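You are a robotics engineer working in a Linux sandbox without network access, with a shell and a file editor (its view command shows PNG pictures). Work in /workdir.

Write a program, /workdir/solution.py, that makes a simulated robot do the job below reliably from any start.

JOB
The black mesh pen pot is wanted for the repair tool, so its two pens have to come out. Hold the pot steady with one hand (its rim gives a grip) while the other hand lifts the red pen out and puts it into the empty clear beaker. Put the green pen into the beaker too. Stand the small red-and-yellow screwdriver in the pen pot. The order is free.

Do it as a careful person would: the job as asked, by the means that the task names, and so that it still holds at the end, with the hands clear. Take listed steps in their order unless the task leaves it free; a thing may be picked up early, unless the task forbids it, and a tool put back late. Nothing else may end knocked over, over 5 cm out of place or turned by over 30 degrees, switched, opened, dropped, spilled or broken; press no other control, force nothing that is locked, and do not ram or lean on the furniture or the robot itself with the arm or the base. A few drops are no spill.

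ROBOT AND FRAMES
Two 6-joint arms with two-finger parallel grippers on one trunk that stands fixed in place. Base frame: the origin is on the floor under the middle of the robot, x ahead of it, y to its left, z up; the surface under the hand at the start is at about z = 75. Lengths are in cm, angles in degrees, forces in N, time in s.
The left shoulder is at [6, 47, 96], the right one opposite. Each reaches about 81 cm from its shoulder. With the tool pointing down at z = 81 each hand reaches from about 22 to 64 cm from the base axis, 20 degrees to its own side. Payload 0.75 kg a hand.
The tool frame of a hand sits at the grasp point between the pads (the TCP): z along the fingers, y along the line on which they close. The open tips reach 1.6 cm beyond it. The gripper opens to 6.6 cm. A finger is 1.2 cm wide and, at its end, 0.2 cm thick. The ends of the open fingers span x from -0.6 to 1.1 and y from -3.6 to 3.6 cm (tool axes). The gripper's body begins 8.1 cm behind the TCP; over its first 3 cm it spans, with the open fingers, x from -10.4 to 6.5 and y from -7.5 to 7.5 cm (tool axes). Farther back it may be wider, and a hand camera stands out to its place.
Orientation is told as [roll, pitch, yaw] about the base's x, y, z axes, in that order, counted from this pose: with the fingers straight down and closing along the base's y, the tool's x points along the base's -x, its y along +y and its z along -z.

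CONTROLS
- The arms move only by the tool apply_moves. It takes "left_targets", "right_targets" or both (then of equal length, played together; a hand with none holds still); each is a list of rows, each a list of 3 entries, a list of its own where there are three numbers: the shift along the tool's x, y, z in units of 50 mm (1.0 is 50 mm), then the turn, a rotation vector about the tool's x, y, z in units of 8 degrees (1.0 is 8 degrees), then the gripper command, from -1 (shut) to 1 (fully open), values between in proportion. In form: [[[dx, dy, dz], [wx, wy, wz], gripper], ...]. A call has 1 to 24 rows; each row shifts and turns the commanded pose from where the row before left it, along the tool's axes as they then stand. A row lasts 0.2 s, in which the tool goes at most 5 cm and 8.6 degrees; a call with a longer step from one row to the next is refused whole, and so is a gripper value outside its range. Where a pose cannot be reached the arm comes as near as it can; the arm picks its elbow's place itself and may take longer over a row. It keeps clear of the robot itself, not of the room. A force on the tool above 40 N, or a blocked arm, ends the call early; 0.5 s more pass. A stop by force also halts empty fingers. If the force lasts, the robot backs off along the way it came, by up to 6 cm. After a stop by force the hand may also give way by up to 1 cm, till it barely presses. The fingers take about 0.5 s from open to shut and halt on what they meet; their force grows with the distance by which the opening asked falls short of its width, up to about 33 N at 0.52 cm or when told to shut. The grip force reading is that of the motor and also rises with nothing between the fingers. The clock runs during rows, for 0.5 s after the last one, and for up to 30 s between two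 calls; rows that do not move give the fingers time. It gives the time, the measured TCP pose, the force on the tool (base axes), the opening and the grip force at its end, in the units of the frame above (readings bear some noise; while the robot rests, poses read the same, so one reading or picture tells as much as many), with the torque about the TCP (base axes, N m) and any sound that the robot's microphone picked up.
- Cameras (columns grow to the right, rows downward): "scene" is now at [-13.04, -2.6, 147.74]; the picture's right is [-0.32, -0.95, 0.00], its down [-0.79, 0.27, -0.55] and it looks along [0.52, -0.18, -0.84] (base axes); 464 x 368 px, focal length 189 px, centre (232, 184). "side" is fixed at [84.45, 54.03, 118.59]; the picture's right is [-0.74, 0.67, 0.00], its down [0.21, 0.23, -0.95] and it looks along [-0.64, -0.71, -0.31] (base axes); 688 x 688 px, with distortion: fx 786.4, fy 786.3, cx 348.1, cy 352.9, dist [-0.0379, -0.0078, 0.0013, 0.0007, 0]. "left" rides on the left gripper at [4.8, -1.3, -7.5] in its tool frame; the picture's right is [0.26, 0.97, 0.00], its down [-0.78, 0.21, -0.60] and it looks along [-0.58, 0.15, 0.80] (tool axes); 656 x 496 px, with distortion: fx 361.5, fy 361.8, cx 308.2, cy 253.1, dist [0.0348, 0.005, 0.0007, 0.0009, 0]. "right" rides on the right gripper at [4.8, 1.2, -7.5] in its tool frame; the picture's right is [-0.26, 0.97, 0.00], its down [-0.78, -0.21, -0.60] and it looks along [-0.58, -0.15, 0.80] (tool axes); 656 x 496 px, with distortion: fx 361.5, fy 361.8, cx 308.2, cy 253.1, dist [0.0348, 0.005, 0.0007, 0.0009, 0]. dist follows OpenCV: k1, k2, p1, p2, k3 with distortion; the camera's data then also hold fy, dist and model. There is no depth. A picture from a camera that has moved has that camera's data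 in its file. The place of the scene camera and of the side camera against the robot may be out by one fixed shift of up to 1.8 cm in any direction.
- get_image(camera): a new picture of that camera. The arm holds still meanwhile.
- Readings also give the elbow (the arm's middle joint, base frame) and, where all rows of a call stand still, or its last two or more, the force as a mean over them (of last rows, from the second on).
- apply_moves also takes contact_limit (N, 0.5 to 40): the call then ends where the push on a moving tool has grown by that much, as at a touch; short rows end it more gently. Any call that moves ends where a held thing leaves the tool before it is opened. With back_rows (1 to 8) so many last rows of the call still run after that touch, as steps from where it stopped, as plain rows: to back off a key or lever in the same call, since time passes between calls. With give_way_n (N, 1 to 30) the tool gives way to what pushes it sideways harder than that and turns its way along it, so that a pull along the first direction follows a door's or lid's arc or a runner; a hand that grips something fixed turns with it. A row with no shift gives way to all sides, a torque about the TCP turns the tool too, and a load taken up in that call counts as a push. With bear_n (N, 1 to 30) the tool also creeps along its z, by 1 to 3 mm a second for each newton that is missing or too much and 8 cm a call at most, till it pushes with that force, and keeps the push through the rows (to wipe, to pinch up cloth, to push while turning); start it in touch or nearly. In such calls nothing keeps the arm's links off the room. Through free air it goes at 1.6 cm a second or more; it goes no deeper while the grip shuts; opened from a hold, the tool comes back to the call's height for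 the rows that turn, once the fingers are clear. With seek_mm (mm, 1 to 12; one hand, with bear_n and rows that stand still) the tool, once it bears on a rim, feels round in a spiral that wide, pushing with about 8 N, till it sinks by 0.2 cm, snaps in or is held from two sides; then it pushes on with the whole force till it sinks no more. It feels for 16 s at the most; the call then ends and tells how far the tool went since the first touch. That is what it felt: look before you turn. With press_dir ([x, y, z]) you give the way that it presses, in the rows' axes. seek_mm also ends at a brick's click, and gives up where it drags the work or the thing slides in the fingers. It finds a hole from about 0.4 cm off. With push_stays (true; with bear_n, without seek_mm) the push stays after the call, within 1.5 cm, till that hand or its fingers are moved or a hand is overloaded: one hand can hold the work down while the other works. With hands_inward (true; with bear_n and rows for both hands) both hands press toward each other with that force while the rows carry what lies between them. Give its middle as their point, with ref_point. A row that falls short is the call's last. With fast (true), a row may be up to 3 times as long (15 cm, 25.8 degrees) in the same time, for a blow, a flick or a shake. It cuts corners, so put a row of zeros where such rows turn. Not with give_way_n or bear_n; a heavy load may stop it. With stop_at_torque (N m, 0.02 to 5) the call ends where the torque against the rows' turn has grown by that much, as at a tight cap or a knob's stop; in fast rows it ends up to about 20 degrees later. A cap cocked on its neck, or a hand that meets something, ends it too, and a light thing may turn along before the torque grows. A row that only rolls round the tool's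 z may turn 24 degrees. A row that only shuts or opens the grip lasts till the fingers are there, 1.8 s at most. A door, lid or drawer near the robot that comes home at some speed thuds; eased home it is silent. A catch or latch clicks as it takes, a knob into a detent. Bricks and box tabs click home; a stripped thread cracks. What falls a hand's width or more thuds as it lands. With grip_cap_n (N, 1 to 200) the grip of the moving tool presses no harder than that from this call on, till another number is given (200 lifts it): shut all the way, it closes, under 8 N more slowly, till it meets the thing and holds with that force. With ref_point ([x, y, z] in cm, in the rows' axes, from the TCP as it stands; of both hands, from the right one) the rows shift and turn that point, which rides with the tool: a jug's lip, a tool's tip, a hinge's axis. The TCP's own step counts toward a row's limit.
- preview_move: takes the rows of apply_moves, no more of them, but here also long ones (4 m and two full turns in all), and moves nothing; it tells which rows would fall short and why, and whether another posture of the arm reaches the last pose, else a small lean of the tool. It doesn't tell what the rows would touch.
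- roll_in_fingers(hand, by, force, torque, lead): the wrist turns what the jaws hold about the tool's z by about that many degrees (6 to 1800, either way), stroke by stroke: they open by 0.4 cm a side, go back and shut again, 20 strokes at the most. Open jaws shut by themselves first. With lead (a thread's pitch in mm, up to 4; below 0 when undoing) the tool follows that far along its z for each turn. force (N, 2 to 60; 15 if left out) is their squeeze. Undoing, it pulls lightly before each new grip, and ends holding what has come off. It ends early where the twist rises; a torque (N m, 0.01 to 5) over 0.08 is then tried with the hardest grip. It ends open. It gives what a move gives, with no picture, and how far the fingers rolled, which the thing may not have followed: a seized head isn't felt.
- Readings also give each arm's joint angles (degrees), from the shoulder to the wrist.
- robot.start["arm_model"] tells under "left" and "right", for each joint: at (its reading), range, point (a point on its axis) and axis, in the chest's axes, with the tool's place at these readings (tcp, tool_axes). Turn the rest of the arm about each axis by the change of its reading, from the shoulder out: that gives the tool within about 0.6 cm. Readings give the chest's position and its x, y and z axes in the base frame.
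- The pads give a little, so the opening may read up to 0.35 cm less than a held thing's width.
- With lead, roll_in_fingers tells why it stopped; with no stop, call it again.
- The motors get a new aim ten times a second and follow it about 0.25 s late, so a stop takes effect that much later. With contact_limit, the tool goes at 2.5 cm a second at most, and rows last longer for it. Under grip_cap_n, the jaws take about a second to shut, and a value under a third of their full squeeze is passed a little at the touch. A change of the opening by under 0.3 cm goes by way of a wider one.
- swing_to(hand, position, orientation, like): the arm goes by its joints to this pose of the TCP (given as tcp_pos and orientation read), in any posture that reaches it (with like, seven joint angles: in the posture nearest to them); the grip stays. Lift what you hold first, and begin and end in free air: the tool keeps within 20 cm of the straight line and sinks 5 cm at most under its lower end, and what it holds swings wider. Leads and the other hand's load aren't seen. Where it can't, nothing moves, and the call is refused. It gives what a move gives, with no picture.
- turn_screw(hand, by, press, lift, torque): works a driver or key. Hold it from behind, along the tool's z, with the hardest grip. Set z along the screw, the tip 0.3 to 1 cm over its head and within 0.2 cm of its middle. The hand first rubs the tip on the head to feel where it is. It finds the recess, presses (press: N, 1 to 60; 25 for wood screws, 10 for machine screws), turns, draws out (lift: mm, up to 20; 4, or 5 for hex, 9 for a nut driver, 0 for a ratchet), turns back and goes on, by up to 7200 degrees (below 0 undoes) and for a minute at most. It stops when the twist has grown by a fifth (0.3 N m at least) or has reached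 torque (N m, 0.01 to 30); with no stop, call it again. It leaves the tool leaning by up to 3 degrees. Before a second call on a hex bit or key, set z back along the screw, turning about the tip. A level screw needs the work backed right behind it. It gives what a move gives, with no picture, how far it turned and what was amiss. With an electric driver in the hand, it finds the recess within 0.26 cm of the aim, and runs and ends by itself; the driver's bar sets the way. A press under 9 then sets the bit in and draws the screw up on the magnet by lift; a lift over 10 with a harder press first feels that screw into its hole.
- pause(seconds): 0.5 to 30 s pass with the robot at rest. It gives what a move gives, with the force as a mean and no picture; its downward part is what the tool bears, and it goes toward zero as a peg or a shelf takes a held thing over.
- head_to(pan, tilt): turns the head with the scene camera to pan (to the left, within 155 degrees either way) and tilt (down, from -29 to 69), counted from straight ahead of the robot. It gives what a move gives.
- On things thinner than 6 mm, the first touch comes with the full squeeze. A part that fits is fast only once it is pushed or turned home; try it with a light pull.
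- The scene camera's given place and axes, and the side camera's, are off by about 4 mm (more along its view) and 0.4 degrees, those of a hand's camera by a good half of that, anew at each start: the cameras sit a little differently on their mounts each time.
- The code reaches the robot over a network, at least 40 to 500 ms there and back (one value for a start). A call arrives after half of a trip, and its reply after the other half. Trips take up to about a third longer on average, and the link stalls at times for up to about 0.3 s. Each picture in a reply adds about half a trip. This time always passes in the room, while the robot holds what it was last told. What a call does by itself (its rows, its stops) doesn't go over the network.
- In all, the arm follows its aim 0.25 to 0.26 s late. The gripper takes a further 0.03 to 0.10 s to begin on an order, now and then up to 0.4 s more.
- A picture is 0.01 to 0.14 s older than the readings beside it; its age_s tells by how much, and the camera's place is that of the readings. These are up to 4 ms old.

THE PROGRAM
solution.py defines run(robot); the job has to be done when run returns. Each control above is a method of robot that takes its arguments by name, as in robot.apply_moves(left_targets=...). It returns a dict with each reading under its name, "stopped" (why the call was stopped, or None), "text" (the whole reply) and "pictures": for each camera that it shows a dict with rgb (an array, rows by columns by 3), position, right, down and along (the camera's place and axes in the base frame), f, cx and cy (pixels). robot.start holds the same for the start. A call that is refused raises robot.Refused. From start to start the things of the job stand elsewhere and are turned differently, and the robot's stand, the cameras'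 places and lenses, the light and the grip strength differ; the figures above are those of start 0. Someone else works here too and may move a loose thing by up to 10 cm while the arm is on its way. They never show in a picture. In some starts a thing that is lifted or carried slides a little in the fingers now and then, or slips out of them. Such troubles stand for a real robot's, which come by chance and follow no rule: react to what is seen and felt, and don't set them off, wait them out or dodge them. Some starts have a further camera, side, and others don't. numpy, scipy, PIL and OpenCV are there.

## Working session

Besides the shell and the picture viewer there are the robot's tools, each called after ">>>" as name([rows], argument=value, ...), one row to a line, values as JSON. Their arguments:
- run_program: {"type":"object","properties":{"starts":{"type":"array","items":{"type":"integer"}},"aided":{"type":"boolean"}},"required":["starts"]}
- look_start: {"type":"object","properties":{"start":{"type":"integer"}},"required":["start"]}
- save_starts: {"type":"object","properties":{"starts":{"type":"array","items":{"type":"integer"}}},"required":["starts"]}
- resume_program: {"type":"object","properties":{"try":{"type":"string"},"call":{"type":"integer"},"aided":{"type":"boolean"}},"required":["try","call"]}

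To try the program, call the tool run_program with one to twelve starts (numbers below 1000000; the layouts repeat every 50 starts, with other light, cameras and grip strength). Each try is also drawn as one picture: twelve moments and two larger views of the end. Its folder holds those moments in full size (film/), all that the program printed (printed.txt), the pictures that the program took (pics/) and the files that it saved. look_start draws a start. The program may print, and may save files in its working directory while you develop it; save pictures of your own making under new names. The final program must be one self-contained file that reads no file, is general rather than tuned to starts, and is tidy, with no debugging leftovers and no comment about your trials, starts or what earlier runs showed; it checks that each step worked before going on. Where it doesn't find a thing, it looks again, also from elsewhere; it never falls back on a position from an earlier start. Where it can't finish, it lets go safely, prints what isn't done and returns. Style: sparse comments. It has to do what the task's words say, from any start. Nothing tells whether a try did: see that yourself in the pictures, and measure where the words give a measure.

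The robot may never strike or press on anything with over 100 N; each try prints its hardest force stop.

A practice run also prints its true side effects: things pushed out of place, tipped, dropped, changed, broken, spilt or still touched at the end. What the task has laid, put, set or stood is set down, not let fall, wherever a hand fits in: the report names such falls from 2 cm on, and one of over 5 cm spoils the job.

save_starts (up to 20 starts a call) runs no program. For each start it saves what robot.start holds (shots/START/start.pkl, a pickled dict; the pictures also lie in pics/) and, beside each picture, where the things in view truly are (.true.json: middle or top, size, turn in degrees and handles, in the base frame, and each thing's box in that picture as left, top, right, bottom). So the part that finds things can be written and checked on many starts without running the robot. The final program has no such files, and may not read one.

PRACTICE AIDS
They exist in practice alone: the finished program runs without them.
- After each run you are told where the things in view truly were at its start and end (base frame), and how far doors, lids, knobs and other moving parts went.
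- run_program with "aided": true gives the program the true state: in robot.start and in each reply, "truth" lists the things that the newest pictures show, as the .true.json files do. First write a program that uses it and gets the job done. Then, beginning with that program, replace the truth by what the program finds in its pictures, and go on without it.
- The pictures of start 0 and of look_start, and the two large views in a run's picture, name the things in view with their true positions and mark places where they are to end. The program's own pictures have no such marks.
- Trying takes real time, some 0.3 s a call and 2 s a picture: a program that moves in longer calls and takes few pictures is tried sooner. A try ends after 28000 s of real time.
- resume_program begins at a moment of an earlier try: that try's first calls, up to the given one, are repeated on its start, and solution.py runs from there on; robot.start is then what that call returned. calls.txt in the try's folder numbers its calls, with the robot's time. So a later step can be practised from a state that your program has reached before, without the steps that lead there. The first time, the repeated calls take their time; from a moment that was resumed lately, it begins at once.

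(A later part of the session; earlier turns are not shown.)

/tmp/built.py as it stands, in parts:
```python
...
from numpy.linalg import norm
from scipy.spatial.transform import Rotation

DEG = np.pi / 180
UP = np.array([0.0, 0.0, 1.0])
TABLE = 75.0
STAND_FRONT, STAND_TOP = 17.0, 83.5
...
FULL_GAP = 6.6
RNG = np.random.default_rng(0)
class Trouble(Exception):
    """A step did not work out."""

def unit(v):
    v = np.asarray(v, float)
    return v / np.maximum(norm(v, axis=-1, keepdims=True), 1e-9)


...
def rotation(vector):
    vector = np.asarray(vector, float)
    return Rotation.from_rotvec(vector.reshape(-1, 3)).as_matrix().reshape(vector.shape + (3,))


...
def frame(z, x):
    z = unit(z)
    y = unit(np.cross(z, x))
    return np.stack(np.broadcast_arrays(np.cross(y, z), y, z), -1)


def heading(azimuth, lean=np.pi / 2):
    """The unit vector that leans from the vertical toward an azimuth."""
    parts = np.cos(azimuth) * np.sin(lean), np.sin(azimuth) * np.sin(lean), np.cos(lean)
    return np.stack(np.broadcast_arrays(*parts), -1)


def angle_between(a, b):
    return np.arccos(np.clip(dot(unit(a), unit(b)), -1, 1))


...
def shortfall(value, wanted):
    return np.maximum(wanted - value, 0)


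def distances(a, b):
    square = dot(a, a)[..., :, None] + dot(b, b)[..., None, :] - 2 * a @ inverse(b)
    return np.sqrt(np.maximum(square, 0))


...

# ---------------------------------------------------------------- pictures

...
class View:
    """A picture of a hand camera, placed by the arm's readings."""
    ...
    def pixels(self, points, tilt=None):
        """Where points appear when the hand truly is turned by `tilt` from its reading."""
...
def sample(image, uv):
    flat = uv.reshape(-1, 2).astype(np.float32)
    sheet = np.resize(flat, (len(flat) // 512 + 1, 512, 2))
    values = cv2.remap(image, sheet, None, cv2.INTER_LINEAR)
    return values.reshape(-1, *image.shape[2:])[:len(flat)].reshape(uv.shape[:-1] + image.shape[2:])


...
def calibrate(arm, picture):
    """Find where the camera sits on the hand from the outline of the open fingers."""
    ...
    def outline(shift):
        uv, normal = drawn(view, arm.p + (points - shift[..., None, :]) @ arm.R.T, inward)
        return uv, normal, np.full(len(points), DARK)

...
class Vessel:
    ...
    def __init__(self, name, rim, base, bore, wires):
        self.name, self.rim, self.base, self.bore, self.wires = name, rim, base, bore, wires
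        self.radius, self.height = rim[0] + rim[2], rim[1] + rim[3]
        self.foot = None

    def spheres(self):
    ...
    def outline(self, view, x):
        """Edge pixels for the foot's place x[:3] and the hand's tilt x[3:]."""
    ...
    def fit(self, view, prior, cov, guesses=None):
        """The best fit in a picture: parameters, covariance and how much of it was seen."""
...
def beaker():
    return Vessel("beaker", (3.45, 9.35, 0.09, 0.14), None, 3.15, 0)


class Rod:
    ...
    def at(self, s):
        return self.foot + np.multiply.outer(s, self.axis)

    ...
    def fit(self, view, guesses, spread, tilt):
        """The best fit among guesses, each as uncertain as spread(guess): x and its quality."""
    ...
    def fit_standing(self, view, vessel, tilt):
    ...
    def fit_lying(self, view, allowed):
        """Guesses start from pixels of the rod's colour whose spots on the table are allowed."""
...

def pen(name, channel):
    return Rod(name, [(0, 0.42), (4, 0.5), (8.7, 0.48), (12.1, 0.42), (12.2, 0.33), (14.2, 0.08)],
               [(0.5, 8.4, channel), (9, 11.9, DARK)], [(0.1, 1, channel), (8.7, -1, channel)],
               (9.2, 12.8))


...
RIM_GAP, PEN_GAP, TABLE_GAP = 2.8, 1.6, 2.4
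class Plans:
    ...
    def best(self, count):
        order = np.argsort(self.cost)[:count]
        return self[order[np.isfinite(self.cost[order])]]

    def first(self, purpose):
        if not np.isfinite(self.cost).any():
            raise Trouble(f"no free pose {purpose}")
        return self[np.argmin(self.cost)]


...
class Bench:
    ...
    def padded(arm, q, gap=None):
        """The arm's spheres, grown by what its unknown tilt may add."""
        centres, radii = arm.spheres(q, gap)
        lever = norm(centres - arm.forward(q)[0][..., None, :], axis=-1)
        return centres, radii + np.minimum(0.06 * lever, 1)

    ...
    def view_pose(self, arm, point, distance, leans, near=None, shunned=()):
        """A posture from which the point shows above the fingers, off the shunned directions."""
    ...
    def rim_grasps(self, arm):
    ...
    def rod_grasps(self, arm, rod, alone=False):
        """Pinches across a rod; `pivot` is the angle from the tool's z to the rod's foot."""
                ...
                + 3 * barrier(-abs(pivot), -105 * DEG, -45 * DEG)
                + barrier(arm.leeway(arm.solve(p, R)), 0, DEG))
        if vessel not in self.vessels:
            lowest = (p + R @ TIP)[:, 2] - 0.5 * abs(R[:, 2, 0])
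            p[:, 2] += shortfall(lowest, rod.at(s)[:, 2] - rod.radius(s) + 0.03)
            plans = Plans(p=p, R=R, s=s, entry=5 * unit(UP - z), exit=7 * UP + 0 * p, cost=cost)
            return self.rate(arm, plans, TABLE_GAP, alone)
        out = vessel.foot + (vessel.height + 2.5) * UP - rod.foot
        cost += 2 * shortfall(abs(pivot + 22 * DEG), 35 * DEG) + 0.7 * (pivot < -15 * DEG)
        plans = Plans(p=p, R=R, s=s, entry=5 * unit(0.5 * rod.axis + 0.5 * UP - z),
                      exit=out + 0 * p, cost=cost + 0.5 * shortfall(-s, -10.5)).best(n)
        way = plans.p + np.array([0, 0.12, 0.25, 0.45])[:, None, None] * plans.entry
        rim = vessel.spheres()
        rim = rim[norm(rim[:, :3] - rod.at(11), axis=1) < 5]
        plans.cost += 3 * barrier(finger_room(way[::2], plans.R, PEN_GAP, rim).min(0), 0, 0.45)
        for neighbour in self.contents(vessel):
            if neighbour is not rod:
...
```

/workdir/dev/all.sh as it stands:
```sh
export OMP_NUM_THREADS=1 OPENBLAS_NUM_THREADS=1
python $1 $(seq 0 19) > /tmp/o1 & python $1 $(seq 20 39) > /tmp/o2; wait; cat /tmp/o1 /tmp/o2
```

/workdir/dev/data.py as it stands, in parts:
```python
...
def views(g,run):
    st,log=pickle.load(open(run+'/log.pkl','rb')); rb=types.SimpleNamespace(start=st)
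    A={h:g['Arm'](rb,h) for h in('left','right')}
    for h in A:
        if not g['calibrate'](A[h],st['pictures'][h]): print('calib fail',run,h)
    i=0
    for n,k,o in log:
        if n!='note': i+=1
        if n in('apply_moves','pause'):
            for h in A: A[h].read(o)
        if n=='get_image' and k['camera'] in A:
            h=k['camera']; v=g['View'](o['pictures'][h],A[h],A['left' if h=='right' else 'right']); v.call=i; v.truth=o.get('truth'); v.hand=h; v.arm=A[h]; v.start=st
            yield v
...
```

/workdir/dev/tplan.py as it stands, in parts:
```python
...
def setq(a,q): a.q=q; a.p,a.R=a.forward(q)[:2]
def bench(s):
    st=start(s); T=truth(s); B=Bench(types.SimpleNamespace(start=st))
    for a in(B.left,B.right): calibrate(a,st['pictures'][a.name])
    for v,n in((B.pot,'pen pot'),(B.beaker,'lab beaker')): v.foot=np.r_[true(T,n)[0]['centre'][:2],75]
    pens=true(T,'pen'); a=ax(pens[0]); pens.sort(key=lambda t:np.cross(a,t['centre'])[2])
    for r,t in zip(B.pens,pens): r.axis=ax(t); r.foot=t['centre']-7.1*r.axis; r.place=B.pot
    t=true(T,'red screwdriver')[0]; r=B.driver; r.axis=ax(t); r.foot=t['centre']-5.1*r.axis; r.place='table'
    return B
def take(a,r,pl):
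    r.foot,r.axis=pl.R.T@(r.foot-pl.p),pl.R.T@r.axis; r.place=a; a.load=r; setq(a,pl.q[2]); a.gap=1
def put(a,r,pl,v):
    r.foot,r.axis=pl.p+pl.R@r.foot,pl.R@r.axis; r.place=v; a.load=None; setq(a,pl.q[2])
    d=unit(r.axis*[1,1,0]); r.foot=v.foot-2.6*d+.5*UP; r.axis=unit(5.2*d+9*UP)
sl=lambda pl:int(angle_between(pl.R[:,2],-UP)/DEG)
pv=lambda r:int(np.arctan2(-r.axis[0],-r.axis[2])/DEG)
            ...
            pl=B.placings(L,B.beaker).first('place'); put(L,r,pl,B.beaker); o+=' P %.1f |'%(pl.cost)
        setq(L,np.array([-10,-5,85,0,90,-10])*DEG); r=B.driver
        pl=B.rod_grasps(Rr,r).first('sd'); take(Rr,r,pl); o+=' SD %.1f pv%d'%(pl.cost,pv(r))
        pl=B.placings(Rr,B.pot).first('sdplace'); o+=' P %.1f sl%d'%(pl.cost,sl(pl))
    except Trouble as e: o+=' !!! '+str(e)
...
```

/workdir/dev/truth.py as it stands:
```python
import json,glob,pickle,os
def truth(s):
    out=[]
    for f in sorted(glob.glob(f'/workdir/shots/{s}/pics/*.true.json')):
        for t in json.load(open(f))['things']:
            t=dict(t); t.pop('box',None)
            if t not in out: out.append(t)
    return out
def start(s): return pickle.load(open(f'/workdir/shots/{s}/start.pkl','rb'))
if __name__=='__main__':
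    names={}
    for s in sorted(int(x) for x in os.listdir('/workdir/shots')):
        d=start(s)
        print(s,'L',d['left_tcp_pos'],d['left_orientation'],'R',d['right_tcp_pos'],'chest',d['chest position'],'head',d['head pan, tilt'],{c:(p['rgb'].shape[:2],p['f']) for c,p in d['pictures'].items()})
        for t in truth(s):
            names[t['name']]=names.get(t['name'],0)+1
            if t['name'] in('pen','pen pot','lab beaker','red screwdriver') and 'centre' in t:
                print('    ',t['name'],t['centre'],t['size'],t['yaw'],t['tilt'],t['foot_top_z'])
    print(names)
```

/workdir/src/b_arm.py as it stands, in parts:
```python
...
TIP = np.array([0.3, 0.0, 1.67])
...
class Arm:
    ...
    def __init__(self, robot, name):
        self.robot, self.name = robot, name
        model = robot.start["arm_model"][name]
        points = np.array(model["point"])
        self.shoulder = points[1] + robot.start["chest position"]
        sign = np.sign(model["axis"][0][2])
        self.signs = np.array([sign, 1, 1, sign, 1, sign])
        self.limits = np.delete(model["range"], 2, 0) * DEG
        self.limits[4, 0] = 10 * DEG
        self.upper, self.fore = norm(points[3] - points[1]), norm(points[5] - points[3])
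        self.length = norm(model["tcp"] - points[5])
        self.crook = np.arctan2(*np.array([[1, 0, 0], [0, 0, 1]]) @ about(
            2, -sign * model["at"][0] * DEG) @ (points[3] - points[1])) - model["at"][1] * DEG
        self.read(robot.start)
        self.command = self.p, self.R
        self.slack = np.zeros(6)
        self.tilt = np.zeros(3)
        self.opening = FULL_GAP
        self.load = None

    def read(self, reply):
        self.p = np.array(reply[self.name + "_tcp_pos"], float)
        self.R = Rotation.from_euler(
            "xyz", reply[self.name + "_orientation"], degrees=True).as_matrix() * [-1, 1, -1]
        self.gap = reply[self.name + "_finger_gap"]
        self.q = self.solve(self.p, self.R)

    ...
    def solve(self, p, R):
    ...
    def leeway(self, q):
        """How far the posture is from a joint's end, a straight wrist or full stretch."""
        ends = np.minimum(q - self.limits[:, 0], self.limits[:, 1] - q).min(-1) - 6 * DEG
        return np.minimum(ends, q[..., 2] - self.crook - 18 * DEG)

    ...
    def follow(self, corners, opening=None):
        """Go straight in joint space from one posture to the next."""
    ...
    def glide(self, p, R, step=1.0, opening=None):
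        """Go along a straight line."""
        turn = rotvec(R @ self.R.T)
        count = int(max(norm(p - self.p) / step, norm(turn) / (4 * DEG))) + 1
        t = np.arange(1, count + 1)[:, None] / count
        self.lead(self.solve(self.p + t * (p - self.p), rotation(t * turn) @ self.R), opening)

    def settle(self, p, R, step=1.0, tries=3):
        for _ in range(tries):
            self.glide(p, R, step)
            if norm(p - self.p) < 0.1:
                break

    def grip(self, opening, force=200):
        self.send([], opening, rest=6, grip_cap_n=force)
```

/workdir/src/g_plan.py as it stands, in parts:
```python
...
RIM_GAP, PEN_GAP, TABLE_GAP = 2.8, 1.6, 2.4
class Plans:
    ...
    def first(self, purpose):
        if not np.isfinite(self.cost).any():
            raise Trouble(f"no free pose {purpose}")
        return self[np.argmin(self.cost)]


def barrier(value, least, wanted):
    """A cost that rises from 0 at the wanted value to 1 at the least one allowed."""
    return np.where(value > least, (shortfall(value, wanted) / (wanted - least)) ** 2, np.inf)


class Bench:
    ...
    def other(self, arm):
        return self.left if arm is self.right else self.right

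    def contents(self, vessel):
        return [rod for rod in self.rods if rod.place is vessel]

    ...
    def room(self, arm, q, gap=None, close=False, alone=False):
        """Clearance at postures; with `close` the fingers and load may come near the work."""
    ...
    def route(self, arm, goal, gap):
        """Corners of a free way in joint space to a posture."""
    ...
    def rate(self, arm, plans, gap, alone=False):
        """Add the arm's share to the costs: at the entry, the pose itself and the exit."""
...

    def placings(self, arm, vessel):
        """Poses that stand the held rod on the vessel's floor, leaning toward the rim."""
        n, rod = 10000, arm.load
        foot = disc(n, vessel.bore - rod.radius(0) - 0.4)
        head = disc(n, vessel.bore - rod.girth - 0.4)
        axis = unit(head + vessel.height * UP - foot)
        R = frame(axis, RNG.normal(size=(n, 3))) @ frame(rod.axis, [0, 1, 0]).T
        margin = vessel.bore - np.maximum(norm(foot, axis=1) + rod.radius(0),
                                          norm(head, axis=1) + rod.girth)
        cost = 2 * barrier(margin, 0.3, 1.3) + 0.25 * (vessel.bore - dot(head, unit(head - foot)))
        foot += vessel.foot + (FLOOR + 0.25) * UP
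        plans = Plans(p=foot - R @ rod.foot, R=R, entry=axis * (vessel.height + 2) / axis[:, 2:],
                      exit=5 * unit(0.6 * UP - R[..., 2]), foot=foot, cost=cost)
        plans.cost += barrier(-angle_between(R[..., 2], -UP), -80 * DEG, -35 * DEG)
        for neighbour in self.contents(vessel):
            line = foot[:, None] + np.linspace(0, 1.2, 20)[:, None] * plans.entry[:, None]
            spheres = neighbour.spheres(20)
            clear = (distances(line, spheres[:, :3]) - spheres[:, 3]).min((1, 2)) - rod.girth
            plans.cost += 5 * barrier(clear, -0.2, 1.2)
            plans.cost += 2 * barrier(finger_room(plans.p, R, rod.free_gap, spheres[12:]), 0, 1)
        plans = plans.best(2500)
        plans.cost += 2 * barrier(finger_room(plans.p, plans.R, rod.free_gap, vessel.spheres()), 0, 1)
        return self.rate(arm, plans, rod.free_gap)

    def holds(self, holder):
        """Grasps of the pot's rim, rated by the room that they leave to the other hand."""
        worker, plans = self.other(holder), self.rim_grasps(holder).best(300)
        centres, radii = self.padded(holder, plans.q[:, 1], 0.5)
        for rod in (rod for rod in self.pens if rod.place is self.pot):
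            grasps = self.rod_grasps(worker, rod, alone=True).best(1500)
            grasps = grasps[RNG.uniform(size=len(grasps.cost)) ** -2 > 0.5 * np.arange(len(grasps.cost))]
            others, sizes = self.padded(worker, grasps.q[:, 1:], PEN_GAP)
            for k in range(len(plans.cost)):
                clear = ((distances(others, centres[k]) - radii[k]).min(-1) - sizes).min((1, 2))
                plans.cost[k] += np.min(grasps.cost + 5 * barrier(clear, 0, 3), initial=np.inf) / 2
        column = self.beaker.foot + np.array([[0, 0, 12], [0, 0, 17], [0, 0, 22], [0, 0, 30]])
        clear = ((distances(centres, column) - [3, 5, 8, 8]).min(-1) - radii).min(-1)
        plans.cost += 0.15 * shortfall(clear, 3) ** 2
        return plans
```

```bash
cd /workdir/dev; cat > thard.py <<'E'
from tplan import *
az=lambda v:int(np.arctan2(v[1],v[0])/DEG)
for s in map(int,sys.argv[1:]):
    B=bench(s); print(s,B.pot.foot[:2],B.beaker.foot[:2],az(B.pens[0].axis))
    for H,W in((B.right,B.left),(B.left,B.right)):
      h=B.rim_grasps(H).best(300); c,r=B.padded(H,h.q[:,1],.5)
      for rod in B.pens:
        G=B.rod_grasps(W,rod,True).best(1500); G=G[::len(G.cost)//150+1]
        if not len(G.cost): print('  none'); continue
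        o,sz=B.padded(W,G.q[:,1:],1.6)
        M=np.array([(distances(o,c[k])-r[k]-sz[...,None]).min((1,2,3)) for k in range(len(c))])
        k,j=np.unravel_index(np.argmax(np.minimum(M,3)-.2*G.cost-.2*h.cost[:,None]),M.shape); D=distances(o[j],c[k])-r[k]-sz[j][...,None]
        print('  ',H.name,rod.name,len(c),'clear %.1f'%M[k,j],[int(i) for i in np.unravel_index(np.argmin(D),D.shape)],'H',h.cost[k].round(1),sl(h[k]),az(-h.R[k,:,2]),'at',az(h.p[k]-B.pot.foot),'G',G.cost[j].round(1),sl(G[j]),az(-G.R[j,:,2]),G.s[j].round(1))
E
export OMP_NUM_THREADS=1; python thard.py 4 7 8 14 20 22 24 28
```

```text
4 [26.8 -6.3] [30.4 15.5] -82
   right red pen 146 clear 2.9 [0, 31, 45] H 0.6 53 -23 at 63 G 3.7 59 171 12.7
   right green pen 146 clear 1.9 [0, 43, 35] H 1.6 40 -153 at 121 G 4.1 61 47 12.4
   left red pen 148 clear 3.0 [0, 26, 16] H 0.5 50 41 at 127 G 1.3 19 -144 12.4
   left green pen 148 clear 3.0 [0, 45, 16] H 0.4 40 70 at 154 G 1.4 21 -61 12.4
7 [ 28.4 -13.5] [23.4 18.2] -69
   right red pen 189 clear 1.2 [0, 33, 45] H 0.7 55 -24 at 62 G 4.2 62 143 12.7
   right green pen 189 clear 1.2 [0, 33, 35] H 1.9 50 -99 at 173 G 5.3 60 72 12.3
   left red pen 119 clear 3.5 [0, 37, 16] H 0.3 42 51 at 136 G 1.4 23 -96 12.5
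   left green pen 119 clear 3.5 [0, 16, 21] H 0.3 44 66 at 151 G 1.4 22 -52 12.3
8 [24.5 -5.3] [37.7 12.9] -60
   right red pen 153 clear 1.6 [0, 33, 45] H 0.6 52 -14 at 72 G 2.8 53 167 12.7
   right green pen 153 clear 3.0 [0, 41, 42] H 1.0 47 -145 at 122 G 4.2 61 41 12.6
   left red pen 143 clear 3.1 [0, 37, 16] H 0.3 39 54 at 139 G 1.3 22 -91 12.5
   left green pen 143 clear 3.3 [0, 21, 21] H 0.3 42 179 at 88 G 1.4 27 -52 12.5
14 [ 27.4 -17.4] [29.8 10.3] -29
   right red pen 216 clear 1.5 [0, 41, 37] H 0.8 54 -91 at -179 G 7.2 61 79 12.5
   right green pen 216 clear 2.8 [0, 41, 37] H 0.8 54 -91 at -179 G 3.5 60 86 12.8
   left red pen 97 clear 3.2 [0, 36, 21] H 0.3 45 65 at 150 G 1.3 30 -54 12.6
   left green pen 97 clear 3.2 [0, 26, 12] H 0.3 38 97 at -171 G 1.5 43 -53 12.6
20 [ 27.8 -17.6] [22.5 10.3] -67
   right red pen 255 clear 0.6 [0, 35, 43] H 0.9 56 -22 at 65 G 6.0 63 133 12.6
   right green pen 255 clear 0.4 [0, 35, 37] H 1.3 44 -96 at 177 G 5.5 62 87 12.8
   left red pen 122 clear 3.5 [0, 17, 16] H 0.4 45 81 at 167 G 1.3 22 -93 12.4
   left green pen 122 clear 3.1 [0, 16, 21] H 0.4 45 81 at 167 G 1.3 19 -21 12.7
22 [35.3 -3.3] [34.9 24.6] -64
   right red pen 124 clear 1.6 [0, 39, 44] H 2.0 44 -35 at 50 G 4.6 63 172 12.5
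   right green pen 124 clear 2.1 [0, 43, 35] H 1.9 53 -137 at 135 G 3.6 60 69 12.6
   left red pen 170 clear 3.0 [0, 26, 16] H 0.2 44 52 at 138 G 1.3 27 -111 12.6
   left green pen 170 clear 3.4 [0, 33, 45] H 0.2 41 57 at 142 G 1.3 32 -94 12.6
24 [24.6 -8.4] [30.3  9.5] -52
   right red pen 163 clear 1.1 [0, 33, 45] H 0.7 52 -12 at 73 G 3.7 53 167 12.4
   right green pen 163 clear 2.5 [0, 43, 42] H 1.0 47 -140 at 127 G 2.6 55 59 12.6
   left red pen 135 clear 3.9 [0, 31, 43] H 0.2 41 27 at 112 G 1.7 44 -80 12.5
   left green pen 135 clear 3.2 [0, 31, 42] H 0.3 39 158 at 66 G 1.8 47 -90 12.7
28 [ 36.5 -15.5] [26.6 18.4] -112
   right red pen 202 clear 3.0 [0, 33, 45] H 0.6 50 -26 at 59 G 4.1 61 131 12.7
   right green pen 202 clear 2.0 [0, 41, 45] H 0.6 50 -26 at 59 G 7.1 63 137 12.8
   left red pen 97 clear 3.1 [0, 37, 26] H 0.6 46 107 at 21 G 1.5 33 -166 12.6
   left green pen 97 clear 3.2 [0, 17, 26] H 0.6 46 107 at 21 G 1.7 37 -168 12.7
```

```bash
cd /workdir; python - <<'E'
s=open('/workdir/src/g_plan.py').read()
a=s.index("    def holds")
s=s[:a]+'''    def holds(self, holder):
        """Grasps of the pot's rim; `pens` is what each pen then costs the other hand."""
        worker, plans = self.other(holder), self.rim_grasps(holder).best(150)
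        centres, radii = self.padded(holder, plans.q[:, 1], 0.5)

        def beside(options):
            options = options.best(1500)
            count = len(options.cost)
            options = options[RNG.uniform(size=count) * np.sqrt(np.arange(count)) < 1.6]
            others, sizes = self.padded(worker, options.q[:, 1:], PEN_GAP)
            clear = [((distances(others, c) - r).min(-1) - sizes).min((1, 2))
                     for c, r in zip(centres, radii)]
            costs = options.cost + 4 * barrier(np.reshape(clear, (len(radii), len(sizes))), 0, 2.5)
            return costs.min(1, initial=np.inf)

        carried = pen("pen", RED)
        carried.axis = -heading(0, 25 * DEG)
        carried.foot = TIP - 12 * carried.axis
        plans.cost += beside(self.placings(worker, carried, self.beaker, alone=True))
        plans.pens = np.stack([beside(self.rod_grasps(worker, rod, alone=True))
                               for rod in self.pens if rod.place is self.pot], 1)
        plans.cost += plans.pens.min(1) + 0.7 * np.minimum(plans.pens.max(1), 7)
        return plans
'''
s=s.replace("def placings(self, arm, vessel):","def placings(self, arm, rod, vessel, alone=False):").replace("n, rod = 10000, arm.load","n = 10000").replace("return self.rate(arm, plans, rod.free_gap)","return self.rate(arm, plans, rod.free_gap, alone)")
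s=s.replace("        plans.cost += barrier(-angle_between(R[..., 2], -UP), -80 * DEG, -35 * DEG)\n","        plans.cost += (barrier(-angle_between(R[..., 2], -UP), -80 * DEG, -35 * DEG)\n                       + barrier(arm.leeway(arm.solve(plans.p, R)), 0, DEG))\n")
open('/workdir/src/g_plan.py','w').write(s)
s=open('/workdir/dev/tplan.py').read()
a=s.index("    try:"); b=s.index("        setq(L,np.array([-10")
s=s[:a]+'''    try:
        H=None
        while B.contents(B.pot):
            if H:
                r=B.contents(B.pot)[0]; pl=B.rod_grasps(W,r)
            if not H or pl.cost.min(initial=99)>6:
                for a,k in((L,-1),(Rr,1)): setq(a,np.array([25*k,0,80,0,90,25*k])*DEG)
                h,H=min(((B.holds(a),a) for a in(Rr,L)),key=lambda e:e[0].cost.min(initial=99)); h=h.first('hold'); W=B.other(H)
                B.route(H,h.q[0],6.6); setq(H,h.q[1]); H.gap=.5; o+='H%s %.1f sl%d cam%+d |'%(H.name[0],h.cost,sl(h),np.sign(h.R[2,0]))
                r=B.contents(B.pot)[np.argmin(h.pens)]; pl=B.rod_grasps(W,r)
            pl=pl.first('pen'); B.route(W,pl.q[0],1.6)
            rm=B.room(W,pl.q,PEN_GAP,True).min(); take(W,r,pl); o+=' %s %.1f sl%d pv%d s%.1f rm%.1f'%(r.name[0],pl.cost,sl(pl),pv(r),pl.s,rm)
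            pl=B.placings(W,r,B.beaker).first('place'); B.route(W,pl.q[0],1); put(W,r,pl,B.beaker); o+=' P %.1f |'%(pl.cost)
'''+s[b:]
s=s.replace("B.placings(Rr,B.pot)","B.placings(Rr,r,B.pot)")
open('/workdir/dev/tplan.py','w').write(s)
E
cd dev; bash all.sh tplan.py | sed 's/| SD.*t/ t/'
```

```text
 0 [23.3 -1.8] [33.4  9.7] az 169 Hr 3.3 sl41 cam+1 | r 1.4 sl25 pv18 s12.4 rm2.4 P 0.6 | g 1.2 sl22 pv18 s12.5 rm2.2 P 1.7  t7
 1 [29.   2.4] [32.8 25.6] az  71 Hr 3.0 sl42 cam+1 | g 1.2 sl23 pv14 s12.4 rm3.3 P 0.6 | r 1.1 sl20 pv12 s12.4 rm2.3 P 1.6  t5
 2 [26.9 -8.3] [31.4  7.3] az 139 Hr 3.3 sl40 cam+1 | r 1.4 sl28 pv16 s12.5 rm2.9 P 0.6 | g 1.1 sl21 pv18 s12.4 rm2.5 P 1.7  t6
 3 [ 25.4 -11. ] [34.2 25.3] az 117 Hr 3.2 sl43 cam+1 | g 1.4 sl25 pv13 s12.5 rm3.7 P 0.6 | r 1.3 sl28 pv17 s12.6 rm3.5 P 1.8  t5
 4 [26.8 -6.3] [30.4 15.5] az -82 Hl 5.0 sl38 cam+1 | g 1.6 sl42 pv13 s12.6 rm3.7 P 0.9 | r 1.8 sl40 pv9 s12.6 rm2.2 P 3.1  t5
 5 [29.5 -9.6] [37.6 17. ] az  17 Hr 3.3 sl43 cam+1 | g 1.3 sl32 pv38 s12.6 rm2.5 P 0.7 | r 1.4 sl34 pv30 s12.6 rm2.2 P 1.8  t5
 6 [ 27.6 -15.7] [25.1  5.8] az  72 Hr 3.2 sl42 cam+1 | g 1.3 sl24 pv18 s12.4 rm2.5 P 0.6 | r 1.2 sl29 pv27 s12.6 rm2.2 P 1.7  t4
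 7 [ 28.4 -13.5] [23.4 18.2] az -69 Hl 4.2 sl48 cam-1 | g 1.2 sl22 pv15 s12.4 rm2.8 P 1.8 | r 1.4 sl20 pv12 s12.3 rm2.1 P 4.3  t4
 8 [24.5 -5.3] [37.7 12.9] az -61 Hl 3.5 sl41 cam-1 | g 1.3 sl23 pv15 s12.4 rm2.0 P 0.8 | r 1.4 sl26 pv15 s12.6 rm2.4 P 2.5  t5
 9 [29.5 -0.6] [31.5 13.9] az 154 Hr 3.4 sl39 cam+1 | r 1.3 sl24 pv15 s12.4 rm2.2 P 0.6 | g 1.1 sl20 pv16 s12.5 rm2.1 P 1.7  t5
10 [26.5 -4.2] [25.5 11.6] az  64 Hr 3.2 sl40 cam+1 | g 1.2 sl22 pv17 s12.4 rm3.0 P 0.5 | r 1.1 sl21 pv24 s12.5 rm2.2 P 1.7  t5
11 [25.4  3.3] [32.2 23.9] az 118 Hr 3.4 sl38 cam+1 | r 1.5 sl31 pv17 s12.5 rm3.2 P 0.6 | g 1.3 sl31 pv17 s12.7 rm2.7 P 1.7  t6
12 [27.  -9.1] [31.6  8.1] az 135 Hr 3.3 sl38 cam+1 | r 1.4 sl26 pv26 s12.5 rm2.1 P 0.5 | g 1.2 sl21 pv18 s12.5 rm2.5 P 1.7  t5
13 [29.8  5.8] [30.7 16.4] az -90 Hl 4.7 sl45 cam+1 | r 1.3 sl21 pv25 s12.5 rm2.3 P 2.0 | g 1.4 sl31 pv24 s12.7 rm2.2 P 5.7  t4
14 [ 27.4 -17.4] [29.8 10.3] az -29 Hl 3.4 sl42 cam-1 | r 1.2 sl22 pv16 s12.4 rm2.0 P 0.7 | g 1.3 sl17 pv17 s12.6 rm2.1 P 2.3  t5
15 [25.2  2.3] [38.6  9.6] az-105 Hl 3.6 sl44 cam+1 | r 1.5 sl32 pv16 s12.7 rm2.5 P 0.8 | g 1.4 sl30 pv12 s12.5 rm3.2 P 2.8  t5
16 [ 25.8 -10.8] [23.7 21.6] az 157 Hr 3.3 sl39 cam+1 | r 1.4 sl25 pv22 s12.5 rm2.3 P 0.7 | g 1.3 sl21 pv17 s12.5 rm2.5 P 1.6  t5
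17 [ 27.3 -14.7] [27.9 -2.6] az-160 Hr 3.6 sl40 cam+1 | r 1.5 sl35 pv43 s12.6 rm2.6 P 0.6 | g 1.4 sl38 pv39 s12.7 rm2.0 P 1.7  t4
18 [27. -9.] [32.8 19. ] az-169 Hr 3.3 sl44 cam+1 | r 1.4 sl27 pv32 s12.5 rm2.1 P 0.7 | g 1.4 sl32 pv28 s12.7 rm2.6 P 1.9  t4
19 [32.5 -4.9] [30.7 13.2] az  78 Hr 3.0 sl41 cam+1 | g 1.3 sl26 pv19 s12.5 rm2.9 P 0.5 | r 1.1 sl23 pv15 s12.5 rm2.5 P 1.5  t4
20 [ 27.8 -17.6] [22.5 10.3] az -67 Hl 4.5 sl52 cam-1 | g 1.2 sl23 pv15 s12.4 rm3.0 P 1.0 | r 1.4 sl19 pv14 s12.3 rm2.3 P 2.6  t5
21 [31.9  2.6] [26.2 22.8] az -59 Hl 3.8 sl50 cam+1 | r 1.2 sl25 pv12 s12.4 rm2.3 P 2.0 | g 1.5 sl32 pv19 s12.7 rm2.2 P 5.0  t4
22 [35.3 -3.3] [34.9 24.6] az -64 Hl 8.9 sl56 cam+1 | r 1.2 sl28 pv12 s12.5 rm3.5 !!! no free pose place t4
23 [ 27.3 -13.5] [31.7 23.4] az -12 Hr 4.6 sl43 cam+1 | g 1.8 sl43 pv58 s12.7 rm2.5 P 0.9 | r 2.2 sl55 pv60 s12.7 rm1.9 P 2.3  t4
24 [24.6 -8.4] [30.3  9.5] az -52 Hl 3.8 sl38 cam+1 | g 1.3 sl23 pv18 s12.4 rm2.8 P 0.8 | r 1.3 sl23 pv25 s12.6 rm2.2 P 2.1  t5
25 [ 24.3 -14.2] [27.6 16.2] az  46 Hr 3.3 sl43 cam+1 | g 1.3 sl28 pv19 s12.5 rm2.3 P 0.7 | r 1.3 sl36 pv28 s12.7 rm2.1 P 1.7  t4
26 [ 32.1 -13.9] [33.8 19.8] az  97 Hr 3.1 sl42 cam+1 | g 1.3 sl29 pv15 s12.4 rm3.3 P 0.6 | r 1.2 sl22 pv15 s12.5 rm2.5 P 1.7  t4
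27 [ 31.4 -13.5] [31.  17.3] az 102 Hr 3.1 sl42 cam+1 | g 1.3 sl24 pv13 s12.4 rm3.5 P 0.6 | r 1.2 sl23 pv20 s12.5 rm3.0 P 1.9  t4
28 [ 36.5 -15.5] [26.6 18.4] az-112 Hl 7.5 sl58 cam+1 | g 1.7 sl41 pv12 s12.6 rm4.2 P 6.4 | r 1.9 sl41 pv13 s12.5 rm3.3 P 8.7  t4
29 [25.5 -6.2] [38.2 -5.6] az  -6 Hl 3.4 sl43 cam+1 | r 1.3 sl32 pv18 s12.6 rm2.1 P 0.5 | g 1.4 sl40 pv20 s12.6 rm1.9 P 1.5  t6
30 [26.4 -4.4] [26.2  7.5] az-123 Hr 3.6 sl42 cam+1 | r 1.5 sl32 pv39 s12.7 rm2.4 P 0.6 | g 1.4 sl41 pv46 s12.8 rm2.2 P 2.0  t5
31 [ 27.4 -12.8] [25.5 21.6] az 160 Hr 3.3 sl38 cam+1 | r 1.4 sl30 pv18 s12.5 rm2.8 P 0.7 | g 1.4 sl25 pv17 s12.6 rm2.1 P 1.9  t5
32 [31.7  5.1] [33.  29.5] az -11 Hr 3.5 sl47 cam+1 | g 1.3 sl28 pv40 s12.5 rm2.1 P 0.7 | r 1.6 sl45 pv38 s12.7 rm2.1 P 1.9  t5
33 [32.1 -7.3] [32.8 12. ] az-111 Hr 4.8 sl45 cam+1 | r 1.6 sl39 pv55 s12.7 rm2.4 P 0.7 | g 1.9 sl47 pv53 s12.7 rm1.8 P 1.9  t6
34 [27.6 -3. ] [26.   7.7] az   6 Hr 3.4 sl42 cam+1 | g 1.3 sl30 pv36 s12.6 rm2.3 P 0.6 | r 1.3 sl39 pv33 s12.7 rm2.3 P 1.8  t5
35 [27.6 -9.8] [33.7  6.3] az-132 Hr 3.8 sl44 cam+1 | r 1.6 sl37 pv49 s12.8 rm2.5 P 0.7 | g 1.5 sl42 pv45 s12.8 rm2.3 P 1.7  t5
36 [ 24.2 -16.3] [23.2  8.6] az-163 Hr 3.7 sl42 cam+1 | r 1.5 sl35 pv42 s12.7 rm2.4 P 0.7 | g 1.5 sl38 pv38 s12.7 rm2.4 P 1.8  t4
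37 [28.8 -2.8] [30.4 12.6] az-101 Hr 4.2 sl46 cam+1 | r 1.5 sl34 pv49 s12.6 rm2.3 P 0.7 | g 1.9 sl37 pv46 s12.7 rm1.4 P 2.0  t5
38 [25.1  5.9] [30.8 29.6] az -91 Hr 5.1 sl48 cam+1 | r 1.5 sl32 pv45 s12.6 rm2.0 P 0.7 | g 2.1 sl51 pv41 s12.8 rm1.7 P 2.1  t4
39 [ 31.  -18.4] [26.2 21. ] az -10 Hl 5.7 sl56 cam-1 | r 1.1 sl25 pv13 s12.4 rm3.6 P 2.5 | g 1.3 sl16 pv16 s12.3 rm2.4 P 6.9  t3
```

```bash
cd /workdir; python - <<'E'
s=open('/workdir/src/f_rod.py').read()
s=s.replace('''

def pen(name''','''
    def fit_held(self, view):
        """The rod may have slid and swung between the pads; x is in the tool frame."""
        n = 5000
        size = RNG.uniform(0.1, 1, (n, 1))
        axis = rotation(RNG.normal(size=(n, 3)) * [0.06, 0.3, 0.06] * size) @ self.axis
        pinch = TIP + RNG.normal([0, 0, -0.3], [0.25, 0.04, 0.15], (n, 3))
        s = (TIP - self.foot) @ self.axis + RNG.normal(size=(n, 1)) * size

        def spread(guess):
            along = np.tile(unit(guess[3:] - guess[:3]), 2)
            both = np.kron(np.eye(2), view.R) * [1, 0.4, 1, 0.25, 0.05, 0.25]
            return both @ both.T + 0.5 * np.outer(along, along)

        guesses = view.p + np.stack([pinch - s * axis, pinch], 1) @ view.R.T
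        x, quality = self.fit(view, guesses.reshape(n, 6), spread, np.zeros(3))
        return ((x.reshape(2, 3) - view.p) @ view.R).ravel(), quality

    def put(self, x, place):
        self.foot, self.axis, self.place = x[:3], unit(x[3:] - x[:3]), place


def pen(name''')
open('/workdir/src/f_rod.py','w').write(s)
s=open('/workdir/src/g_plan.py').read()
s=s.replace("cost += 2 * shortfall(abs(pivot + 22 * DEG), 35 * DEG) + 0.7 * (pivot < -15 * DEG)","cost += 3 * shortfall(abs(pivot + 20 * DEG), 30 * DEG) + 0.6 * abs(pivot - 12 * DEG)")
open('/workdir/src/g_plan.py','w').write(s)
s=open('/workdir/src/b_arm.py').read()
s=s.replace("        self.load = None\n","        self.load = self.way_out = None\n")
open('/workdir/src/b_arm.py','w').write(s)
s=open('/workdir/src/e_vessel.py').read()
s=s.replace("        self.foot = None\n","        self.foot = self.cov = None\n")
open('/workdir/src/e_vessel.py','w').write(s)
E
cat > src/h_look.py <<'E'
# ---------------------------------------------------------------- looking

ON_TABLE = "table"
TILT_COV = np.eye(3) * (2.3 * DEG) ** 2
NEAR_SPOTS = [(29, y) for y in (10, -10, 28, -28)] + [(42, y) for y in (15, -15, 35, -35)]
FAR_SPOTS = [(55, -12), (55, 12), (50, -30), (65, -10)]


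class Lookout(Bench):
    """Finds the things and keeps track of them."""

    def go(self, arm, q, opening=FULL_GAP):
        opening = None if arm.load else opening
        arm.follow(self.route(arm, q, max(arm.gap, opening or 0)), opening)

    def rest(self, arm):
        waist = -20 * np.sign(arm.shoulder[1])
        q = np.array([waist, -8, 88, 0, 92, waist]) * DEG
        if norm(q - arm.q) > 5 * DEG:
            self.go(arm, q, arm.opening)

    def snap(self, arm):
        picture = self.robot.get_image(camera=arm.name)["pictures"][arm.name]
        return View(picture, arm, self.other(arm))

    def look_at(self, arm, point, distance, leans, **wishes):
        self.go(arm, self.view_pose(arm, point, distance, leans, **wishes))
        return self.snap(arm)

    def spot_vessel(self, view, arm, vessel, around=None):
        """Fit a vessel where it was seen last, or anywhere in the picture around a point."""
        guesses = None
        if around is None:
            prior = np.r_[vessel.foot[:2], (TABLE + vessel.foot[2]) / 2, 0.7 * arm.tilt]
            cov = vessel.cov + np.diag([0.5, 0.5, 0.35]) ** 2
        else:
            prior, cov = np.r_[around[:2], TABLE, 0, 0, 0], np.diag([30, 30, 0.45]) ** 2
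            grid = np.mgrid[-24:25:3.5, -24:25:3.5].reshape(2, -1).T
            guesses = prior + np.pad(grid, [(0, 0), (0, 4)])
            shown = sample(view.free, view.pixels(guesses[:, :3] + vessel.height * UP)) > 0
            for known in self.vessels:
                if known is not vessel and known.foot is not None:
                    shown &= norm(guesses[:, :3] - known.foot, axis=1) > 6
            guesses = guesses[shown & (guesses[:, 0] > STAND_FRONT)]
            if not len(guesses):
                return False
        x, cov, quality = vessel.fit(view, prior, block_diag(cov, TILT_COV), guesses)
        if quality < (0.5 if around is None else 0.6):
            return False
        for rod in self.contents(vessel):
            rod.foot = rod.foot + x[:3] - vessel.foot
        vessel.foot, vessel.cov, arm.tilt = x[:3], cov[:3, :3], x[3:]
        return True

    def spot_rod(self, view, arm, rod, place, around=None, within=25):
        if place is arm:
            x, quality = rod.fit_held(view)
        elif place is ON_TABLE:
            x, quality = rod.fit_lying(view, lambda s: norm(s[:, :2] - around[:2], axis=1) < within)
        else:
            x, quality = rod.fit_standing(view, place, arm.tilt)
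        if quality > 0.45:
            rod.put(x, place)
        return quality > 0.45

    def inspect(self, arm, vessel, **wishes):
        """A close picture of a vessel that also renews its place."""
        for _ in range(3):
            mouth = vessel.foot + (vessel.height - (0 if arm.load else 2)) * UP
            view = self.look_at(arm, mouth, 23 if arm.load else 19, (0, 60), **wishes)
            if self.spot_vessel(view, arm, vessel):
                return view
            if not self.spot_vessel(view, arm, vessel, mouth):
                wishes = {"shunned": [*wishes.get("shunned", []), view.eye - mouth]}
        for rod in self.contents(vessel):
            rod.place = None
        vessel.foot = None
        raise Trouble(f"the {vessel.name} is not where it was")

    def scan(self, arms, spots, level):
        """Yields pictures of spots on the table, each from the nearer free arm."""
        for spot in spots:
            point = np.r_[spot[:2], level]
            arm = min(arms, key=lambda arm: norm(arm.shoulder - point))
            if len(arms) > 1:
                self.rest(self.other(arm))
            try:
                yield self.look_at(arm, point, 34, (0, 40)), arm, point
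            except NoRoom:
                continue

    def find_vessel(self, arms, vessel):
        for view, arm, point in self.scan(arms, NEAR_SPOTS, TABLE + vessel.height):
            if self.spot_vessel(view, arm, vessel, point):
                view = self.look_at(arm, vessel.foot + vessel.height * UP, 22, (0, 50))
                if self.spot_vessel(view, arm, vessel):
                    return
                vessel.foot = None
        raise Trouble(f"the {vessel.name} was not found")

    def look_into(self, arm, vessel, rods, tries=3):
        """Renew the places of those rods that stand in the vessel."""
        shunned = [rod.axis for rod in self.contents(vessel)]
        for _ in range(tries):
            view = self.inspect(arm, vessel, shunned=shunned)
            rods = [rod for rod in rods if not self.spot_rod(view, arm, rod, vessel)]
            if not rods:
                return
            shunned.append(view.eye - vessel.foot - 6 * UP)
        for rod in rods:
            rod.place = None

    def find_rod(self, arms, rod):
        lost = [other for other in self.pens if other.place is None] if rod in self.pens else [rod]
        if rod in self.pens or rod.foot is not None:
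            for vessel in self.vessels:
                arm = min(arms, key=lambda arm: norm(arm.p - vessel.foot))
                self.look_into(arm, vessel, [other for other in lost if other.place is None], 2)
                if rod.place:
                    return
        spots = FAR_SPOTS + NEAR_SPOTS
        if rod.foot is not None:
            spots = [rod.foot] + sorted(spots, key=lambda spot: norm(spot - rod.foot[:2]))
        for view, arm, point in self.scan(arms, spots, TABLE):
            if self.spot_rod(view, arm, rod, ON_TABLE, point):
                view = self.look_at(arm, rod.at(7), 22, (0, 50))
                if self.spot_rod(view, arm, rod, ON_TABLE, rod.at(7), 8):
                    return
                rod.place = None
        raise Trouble(f"the {rod.name} was not found")
E
cat > src/i_job.py <<'E'
# ---------------------------------------------------------------- the job

class Job(Lookout):
    def __init__(self, robot):
        super().__init__(robot)
        self.arms = [self.left, self.right]
        self.goals = dict(zip(self.rods, (self.beaker, self.beaker, self.pot)))
        self.holder = None

    def close_in(self, arm, plan, gap, anchor, look):
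        """Go to a plan's entry, follow its anchor point by eye, then go in."""
        planned = anchor()
        self.go(arm, plan.q[0], gap)
        for _ in range(4):
            before = anchor()
            look(self.snap(arm))
            if norm(anchor() - planned) > 2.5:
                raise Trouble("the target has moved")
            p, R = plan.p + anchor() - planned, rotation(-arm.tilt) @ plan.R
            steady = norm(anchor() - before) < 0.3 and norm(p + plan.entry - arm.p) < 0.6
            arm.settle(p + plan.entry, R, tries=1)
            if steady:
                break
        arm.way_out = plan.entry
        arm.settle(p + 2 * unit(plan.entry), R)
        arm.settle(p, R, step=0.5, tries=2)

    def back_out(self, arm):
        way, arm.way_out = arm.way_out, None
        if way is not None:
            arm.glide(arm.p + way, arm.R)

    def hold_pot(self):
        for arm in self.arms:
            self.rest(arm)
        plans, arm = min(((self.holds(arm), arm) for arm in self.arms),
                         key=lambda option: option[0].cost.min(initial=np.inf))
        plan, planned = plans.first("to hold the pot"), self.pot.foot
        self.inspect(arm, self.pot, near=plan.q[0])
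        if norm(self.pot.foot - planned) > 2.5:
            self.look_into(arm, self.pot, self.contents(self.pot))
            raise Trouble("the pot has moved")
        plan.p = plan.p + self.pot.foot - planned

        def look(view):
            if not self.spot_vessel(view, arm, self.pot):
                raise Trouble("the pot's rim is not in sight")

        self.close_in(arm, plan, RIM_GAP, lambda: self.pot.foot, look)
        arm.grip(0, force=12)
        print("hold gap", arm.gap); self.snap(arm)
        self.holder = arm

    def release_pot(self):
        if self.holder:
            arm, self.holder = self.holder, None
            arm.grip(RIM_GAP)
            self.back_out(arm)

    def pick(self, arm, rod, plan):
        place, axis = rod.place, rod.axis

        def look(view):
            if place is not ON_TABLE:
                self.spot_vessel(view, arm, place)
            if not self.spot_rod(view, arm, rod, place, rod.at(7), 6):
                rod.place = None
            if rod.place is None or angle_between(rod.axis, axis) > 12 * DEG:
                raise Trouble(f"the {rod.name} is not as it was")

        gap = TABLE_GAP if place is ON_TABLE else PEN_GAP
        self.close_in(arm, plan, gap, lambda: rod.at(plan.s), look)
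        self.snap(arm)
        arm.grip(0)
        print("grip gap", arm.gap, "s", plan.s)
        rod.foot, rod.axis = plan.R.T @ (rod.foot - arm.p), plan.R.T @ rod.axis
        rod.place, arm.load, arm.way_out = arm, rod, plan.exit
        self.back_out(arm)
        print("held", rod.foot, rod.axis, arm.gap)
        self.spot_rod(self.snap(arm), arm, rod, arm)
        print("held", rod.foot, rod.axis)

    def stand(self, arm):
        rod, vessel = arm.load, self.goals[arm.load]
        plan = self.placings(arm, rod, vessel).first(f"over the {vessel.name}")
        view = self.inspect(arm, vessel, near=plan.q[0])
        self.spot_rod(view, arm, rod, arm)
        plan = self.placings(arm, rod, vessel).first(f"over the {vessel.name}")

        def look(view):
            self.spot_vessel(view, arm, vessel)

        self.close_in(arm, plan, None, lambda: vessel.foot - plan.R @ rod.foot, look)
        self.snap(arm)
        arm.grip(rod.free_gap)
        rod.foot, rod.axis = arm.p + plan.R @ rod.foot, plan.R @ rod.axis
        rod.place, arm.load, arm.way_out = vessel, None, plan.exit
        self.back_out(arm)
        self.look_into(arm, vessel, self.contents(vessel))

    def step(self, todo):
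        """Do the next thing that the state of the bench calls for."""
        free = [arm for arm in self.arms if arm is not self.holder]
        for vessel in self.vessels:
            if vessel.foot is None:
                return self.find_vessel(free, vessel)
        for arm in free:
            if arm.load:
                return self.stand(arm)
        rods = [rod for rod in todo if rod.place is self.pot] or todo[:1]
        if rods[0].place is not self.pot and self.holder:
            return self.release_pot()
        if rods[0].place is None:
            return self.find_rod(free, rods[0])
        if rods[0].place is self.pot and not self.holder:
            return self.hold_pot()
        options = [(self.rod_grasps(arm, rod, alone=not self.holder), arm, rod)
                   for arm in free for rod in rods]
        plans, arm, rod = min(options, key=lambda option: option[0].cost.min(initial=np.inf))
        if not self.holder:
            self.rest(self.other(arm))
        return self.pick(arm, rod, plans.first(f"to take the {rod.name}"))

    def undone(self):
        return [rod for rod in self.rods if rod.place is not self.goals[rod]]

    def run(self):
        for arm in self.arms:
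            calibrate(arm, self.robot.start["pictures"][arm.name])
        while self.undone():
            self.step(self.undone())
        for arm in self.arms:
            self.rest(arm)


def run(robot):
    Job(robot).run()
E
python - <<'E'
s=open('/workdir/src/a_base.py').read()
s=s.replace("from scipy.spatial","from scipy.linalg import block_diag\nfrom scipy.spatial").replace('''def unit(v):''','''class NoRoom(Trouble):
    """No free pose or way was found."""


def unit(v):''')
open('/workdir/src/a_base.py','w').write(s)
s=open('/workdir/src/g_plan.py').read()
s=s.replace("raise Trouble(f\"no free","raise NoRoom(f\"no free")
open('/workdir/src/g_plan.py','w').write(s)
E
cat > dev/wrap.py <<'E'
import pickle,glob,traceback,time,os
import numpy as np
class Rec:
    def __init__(s,robot):
        s._r=robot; s.start=robot.start; s.Refused=robot.Refused; s.log=[]; s.last=robot.start; s.n=0
    def note(s,**k): s.log.append(('note',k,None))
    def __getattr__(s,n):
        def f(**k):
            o=getattr(s._r,n)(**k); s.log.append((n,k,o)); s.n+=1
            if n!='get_image': s.last=o
            ex=[l for l in o['text'].split('\n') if any(w in l for w in('reach','sound','heard','slip','left the'))]
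            if o['stopped'] or ex: print('  [call',s.n,n,o['stopped'],ex,']'); s.say('  [call',s.n,n,o['stopped'],ex,']')
            return o
        return f
    def say(s,*a): print(s.n,*a,file=open('trace.txt','a'))
def load(files):
    g={}
    src='\n\n'.join(open(f).read() for f in files)
    open('/tmp/built.py','w').write(src)
    exec(compile(src,'/tmp/built.py','exec'),g); return g
def spy(g,r):
    import cv2
    np.set_printoptions(precision=2,suppress=True,linewidth=200); os.makedirs('ovl',exist_ok=True)
    def pr(*a): r.say('PRINT',*a); print(r.n,*a)
    g['print']=pr; g['say']=r.say
    def draw(view,uv,col,txt):
        if not hasattr(view,'im'): view.im=(255*(view.picture['rgb'][...,::-1]/255.)**.65).astype(np.uint8).copy(); view.k=0; view.n=r.n
        for u in uv: cv2.circle(view.im,np.round(np.clip(u,-999,999)*16).astype(int).tolist(),12,col,-1,cv2.LINE_AA,4)
        cv2.putText(view.im,f'{view.n} {txt}',(4,488-20*view.k),0,.55,col,1); view.k+=1; cv2.imwrite(f'ovl/{view.n:03d}.jpg',view.im)
    V,R=g['Vessel'],g['Rod']; vf,rf=V.fit,R.fit
    def vfit(s,view,prior,cov,guesses=None):
        o=vf(s,view,prior,cov,guesses); x=o[0]; r.say('   ',s.name,'wide' if guesses is not None else '','q',np.round(o[2:],2),x[:3],'d',x[:3]-prior[:3],'tilt',np.degrees(x[3:]).round(1))
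        u,_,c=s.outline(view,x); draw(view,u[c>=0],(0,255,0) if o[2]>.5 else (0,0,255),f'{s.name} {o[2]:.2f}'); return o
    def rfit(s,view,guesses,spread,tilt):
        x,q=rf(s,view,guesses,spread,tilt); r.say('   ',s.name,'q',round(q,2),x[:3],g['unit'](x[3:]-x[:3]))
        draw(view,s.outline(view,x,tilt)[0],(255,255,0) if q>.45 else (255,0,255),f'{s.name} {q:.2f}'); return x,q
    V.fit,R.fit=vfit,rfit
    def wrapm(C,n,after=None):
        f=getattr(C,n)
        def w(s,*a,**k):
            if not after: r.say(n,*[getattr(x,'name',None) or (hasattr(x,'cost') and 'cost %.1f'%x.cost) or '' for x in a])
            o=f(s,*a,**k)
            if after: after(s,*a,**k)
            return o
        setattr(C,n,w)
    for n in 'find_vessel find_rod look_into hold_pot release_pot pick stand close_in recover'.split():
        if hasattr(g['Job'],n): wrapm(g['Job'],n)
    wrapm(g['Arm'],'glide',lambda s,p,R,*a,**k:r.say('      glide',s.name,p,'err',s.p-p,'F',r.last[s.name+'_ft_force'],'gap',s.gap))
    wrapm(g['Arm'],'grip',lambda s,o,*a,**k:r.say('      grip',s.name,o,'gap',s.gap,r.last[s.name+'_grasp_force']))
def go(robot,files):
    g=load(files); r=Rec(robot); spy(g,r)
    try: g['run'](r)
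    finally:
        for n,k,o in r.log:
            if o and n=='get_image':
                o.pop('text',None)
                for p in o['pictures'].values(): p.pop('rgb')
        pickle.dump((robot.start,r.log),open('log.pkl','wb'))
E
cat > solution.py <<'E'
import sys,glob; sys.path.insert(0,'/workdir/dev')
import wrap
def run(robot):
    wrap.go(robot,sorted(glob.glob('/workdir/src/*.py')))
E
df -h /workdir | tail -1
```

```text
/dev/vda        252G  1.9G   80G   3% /
```

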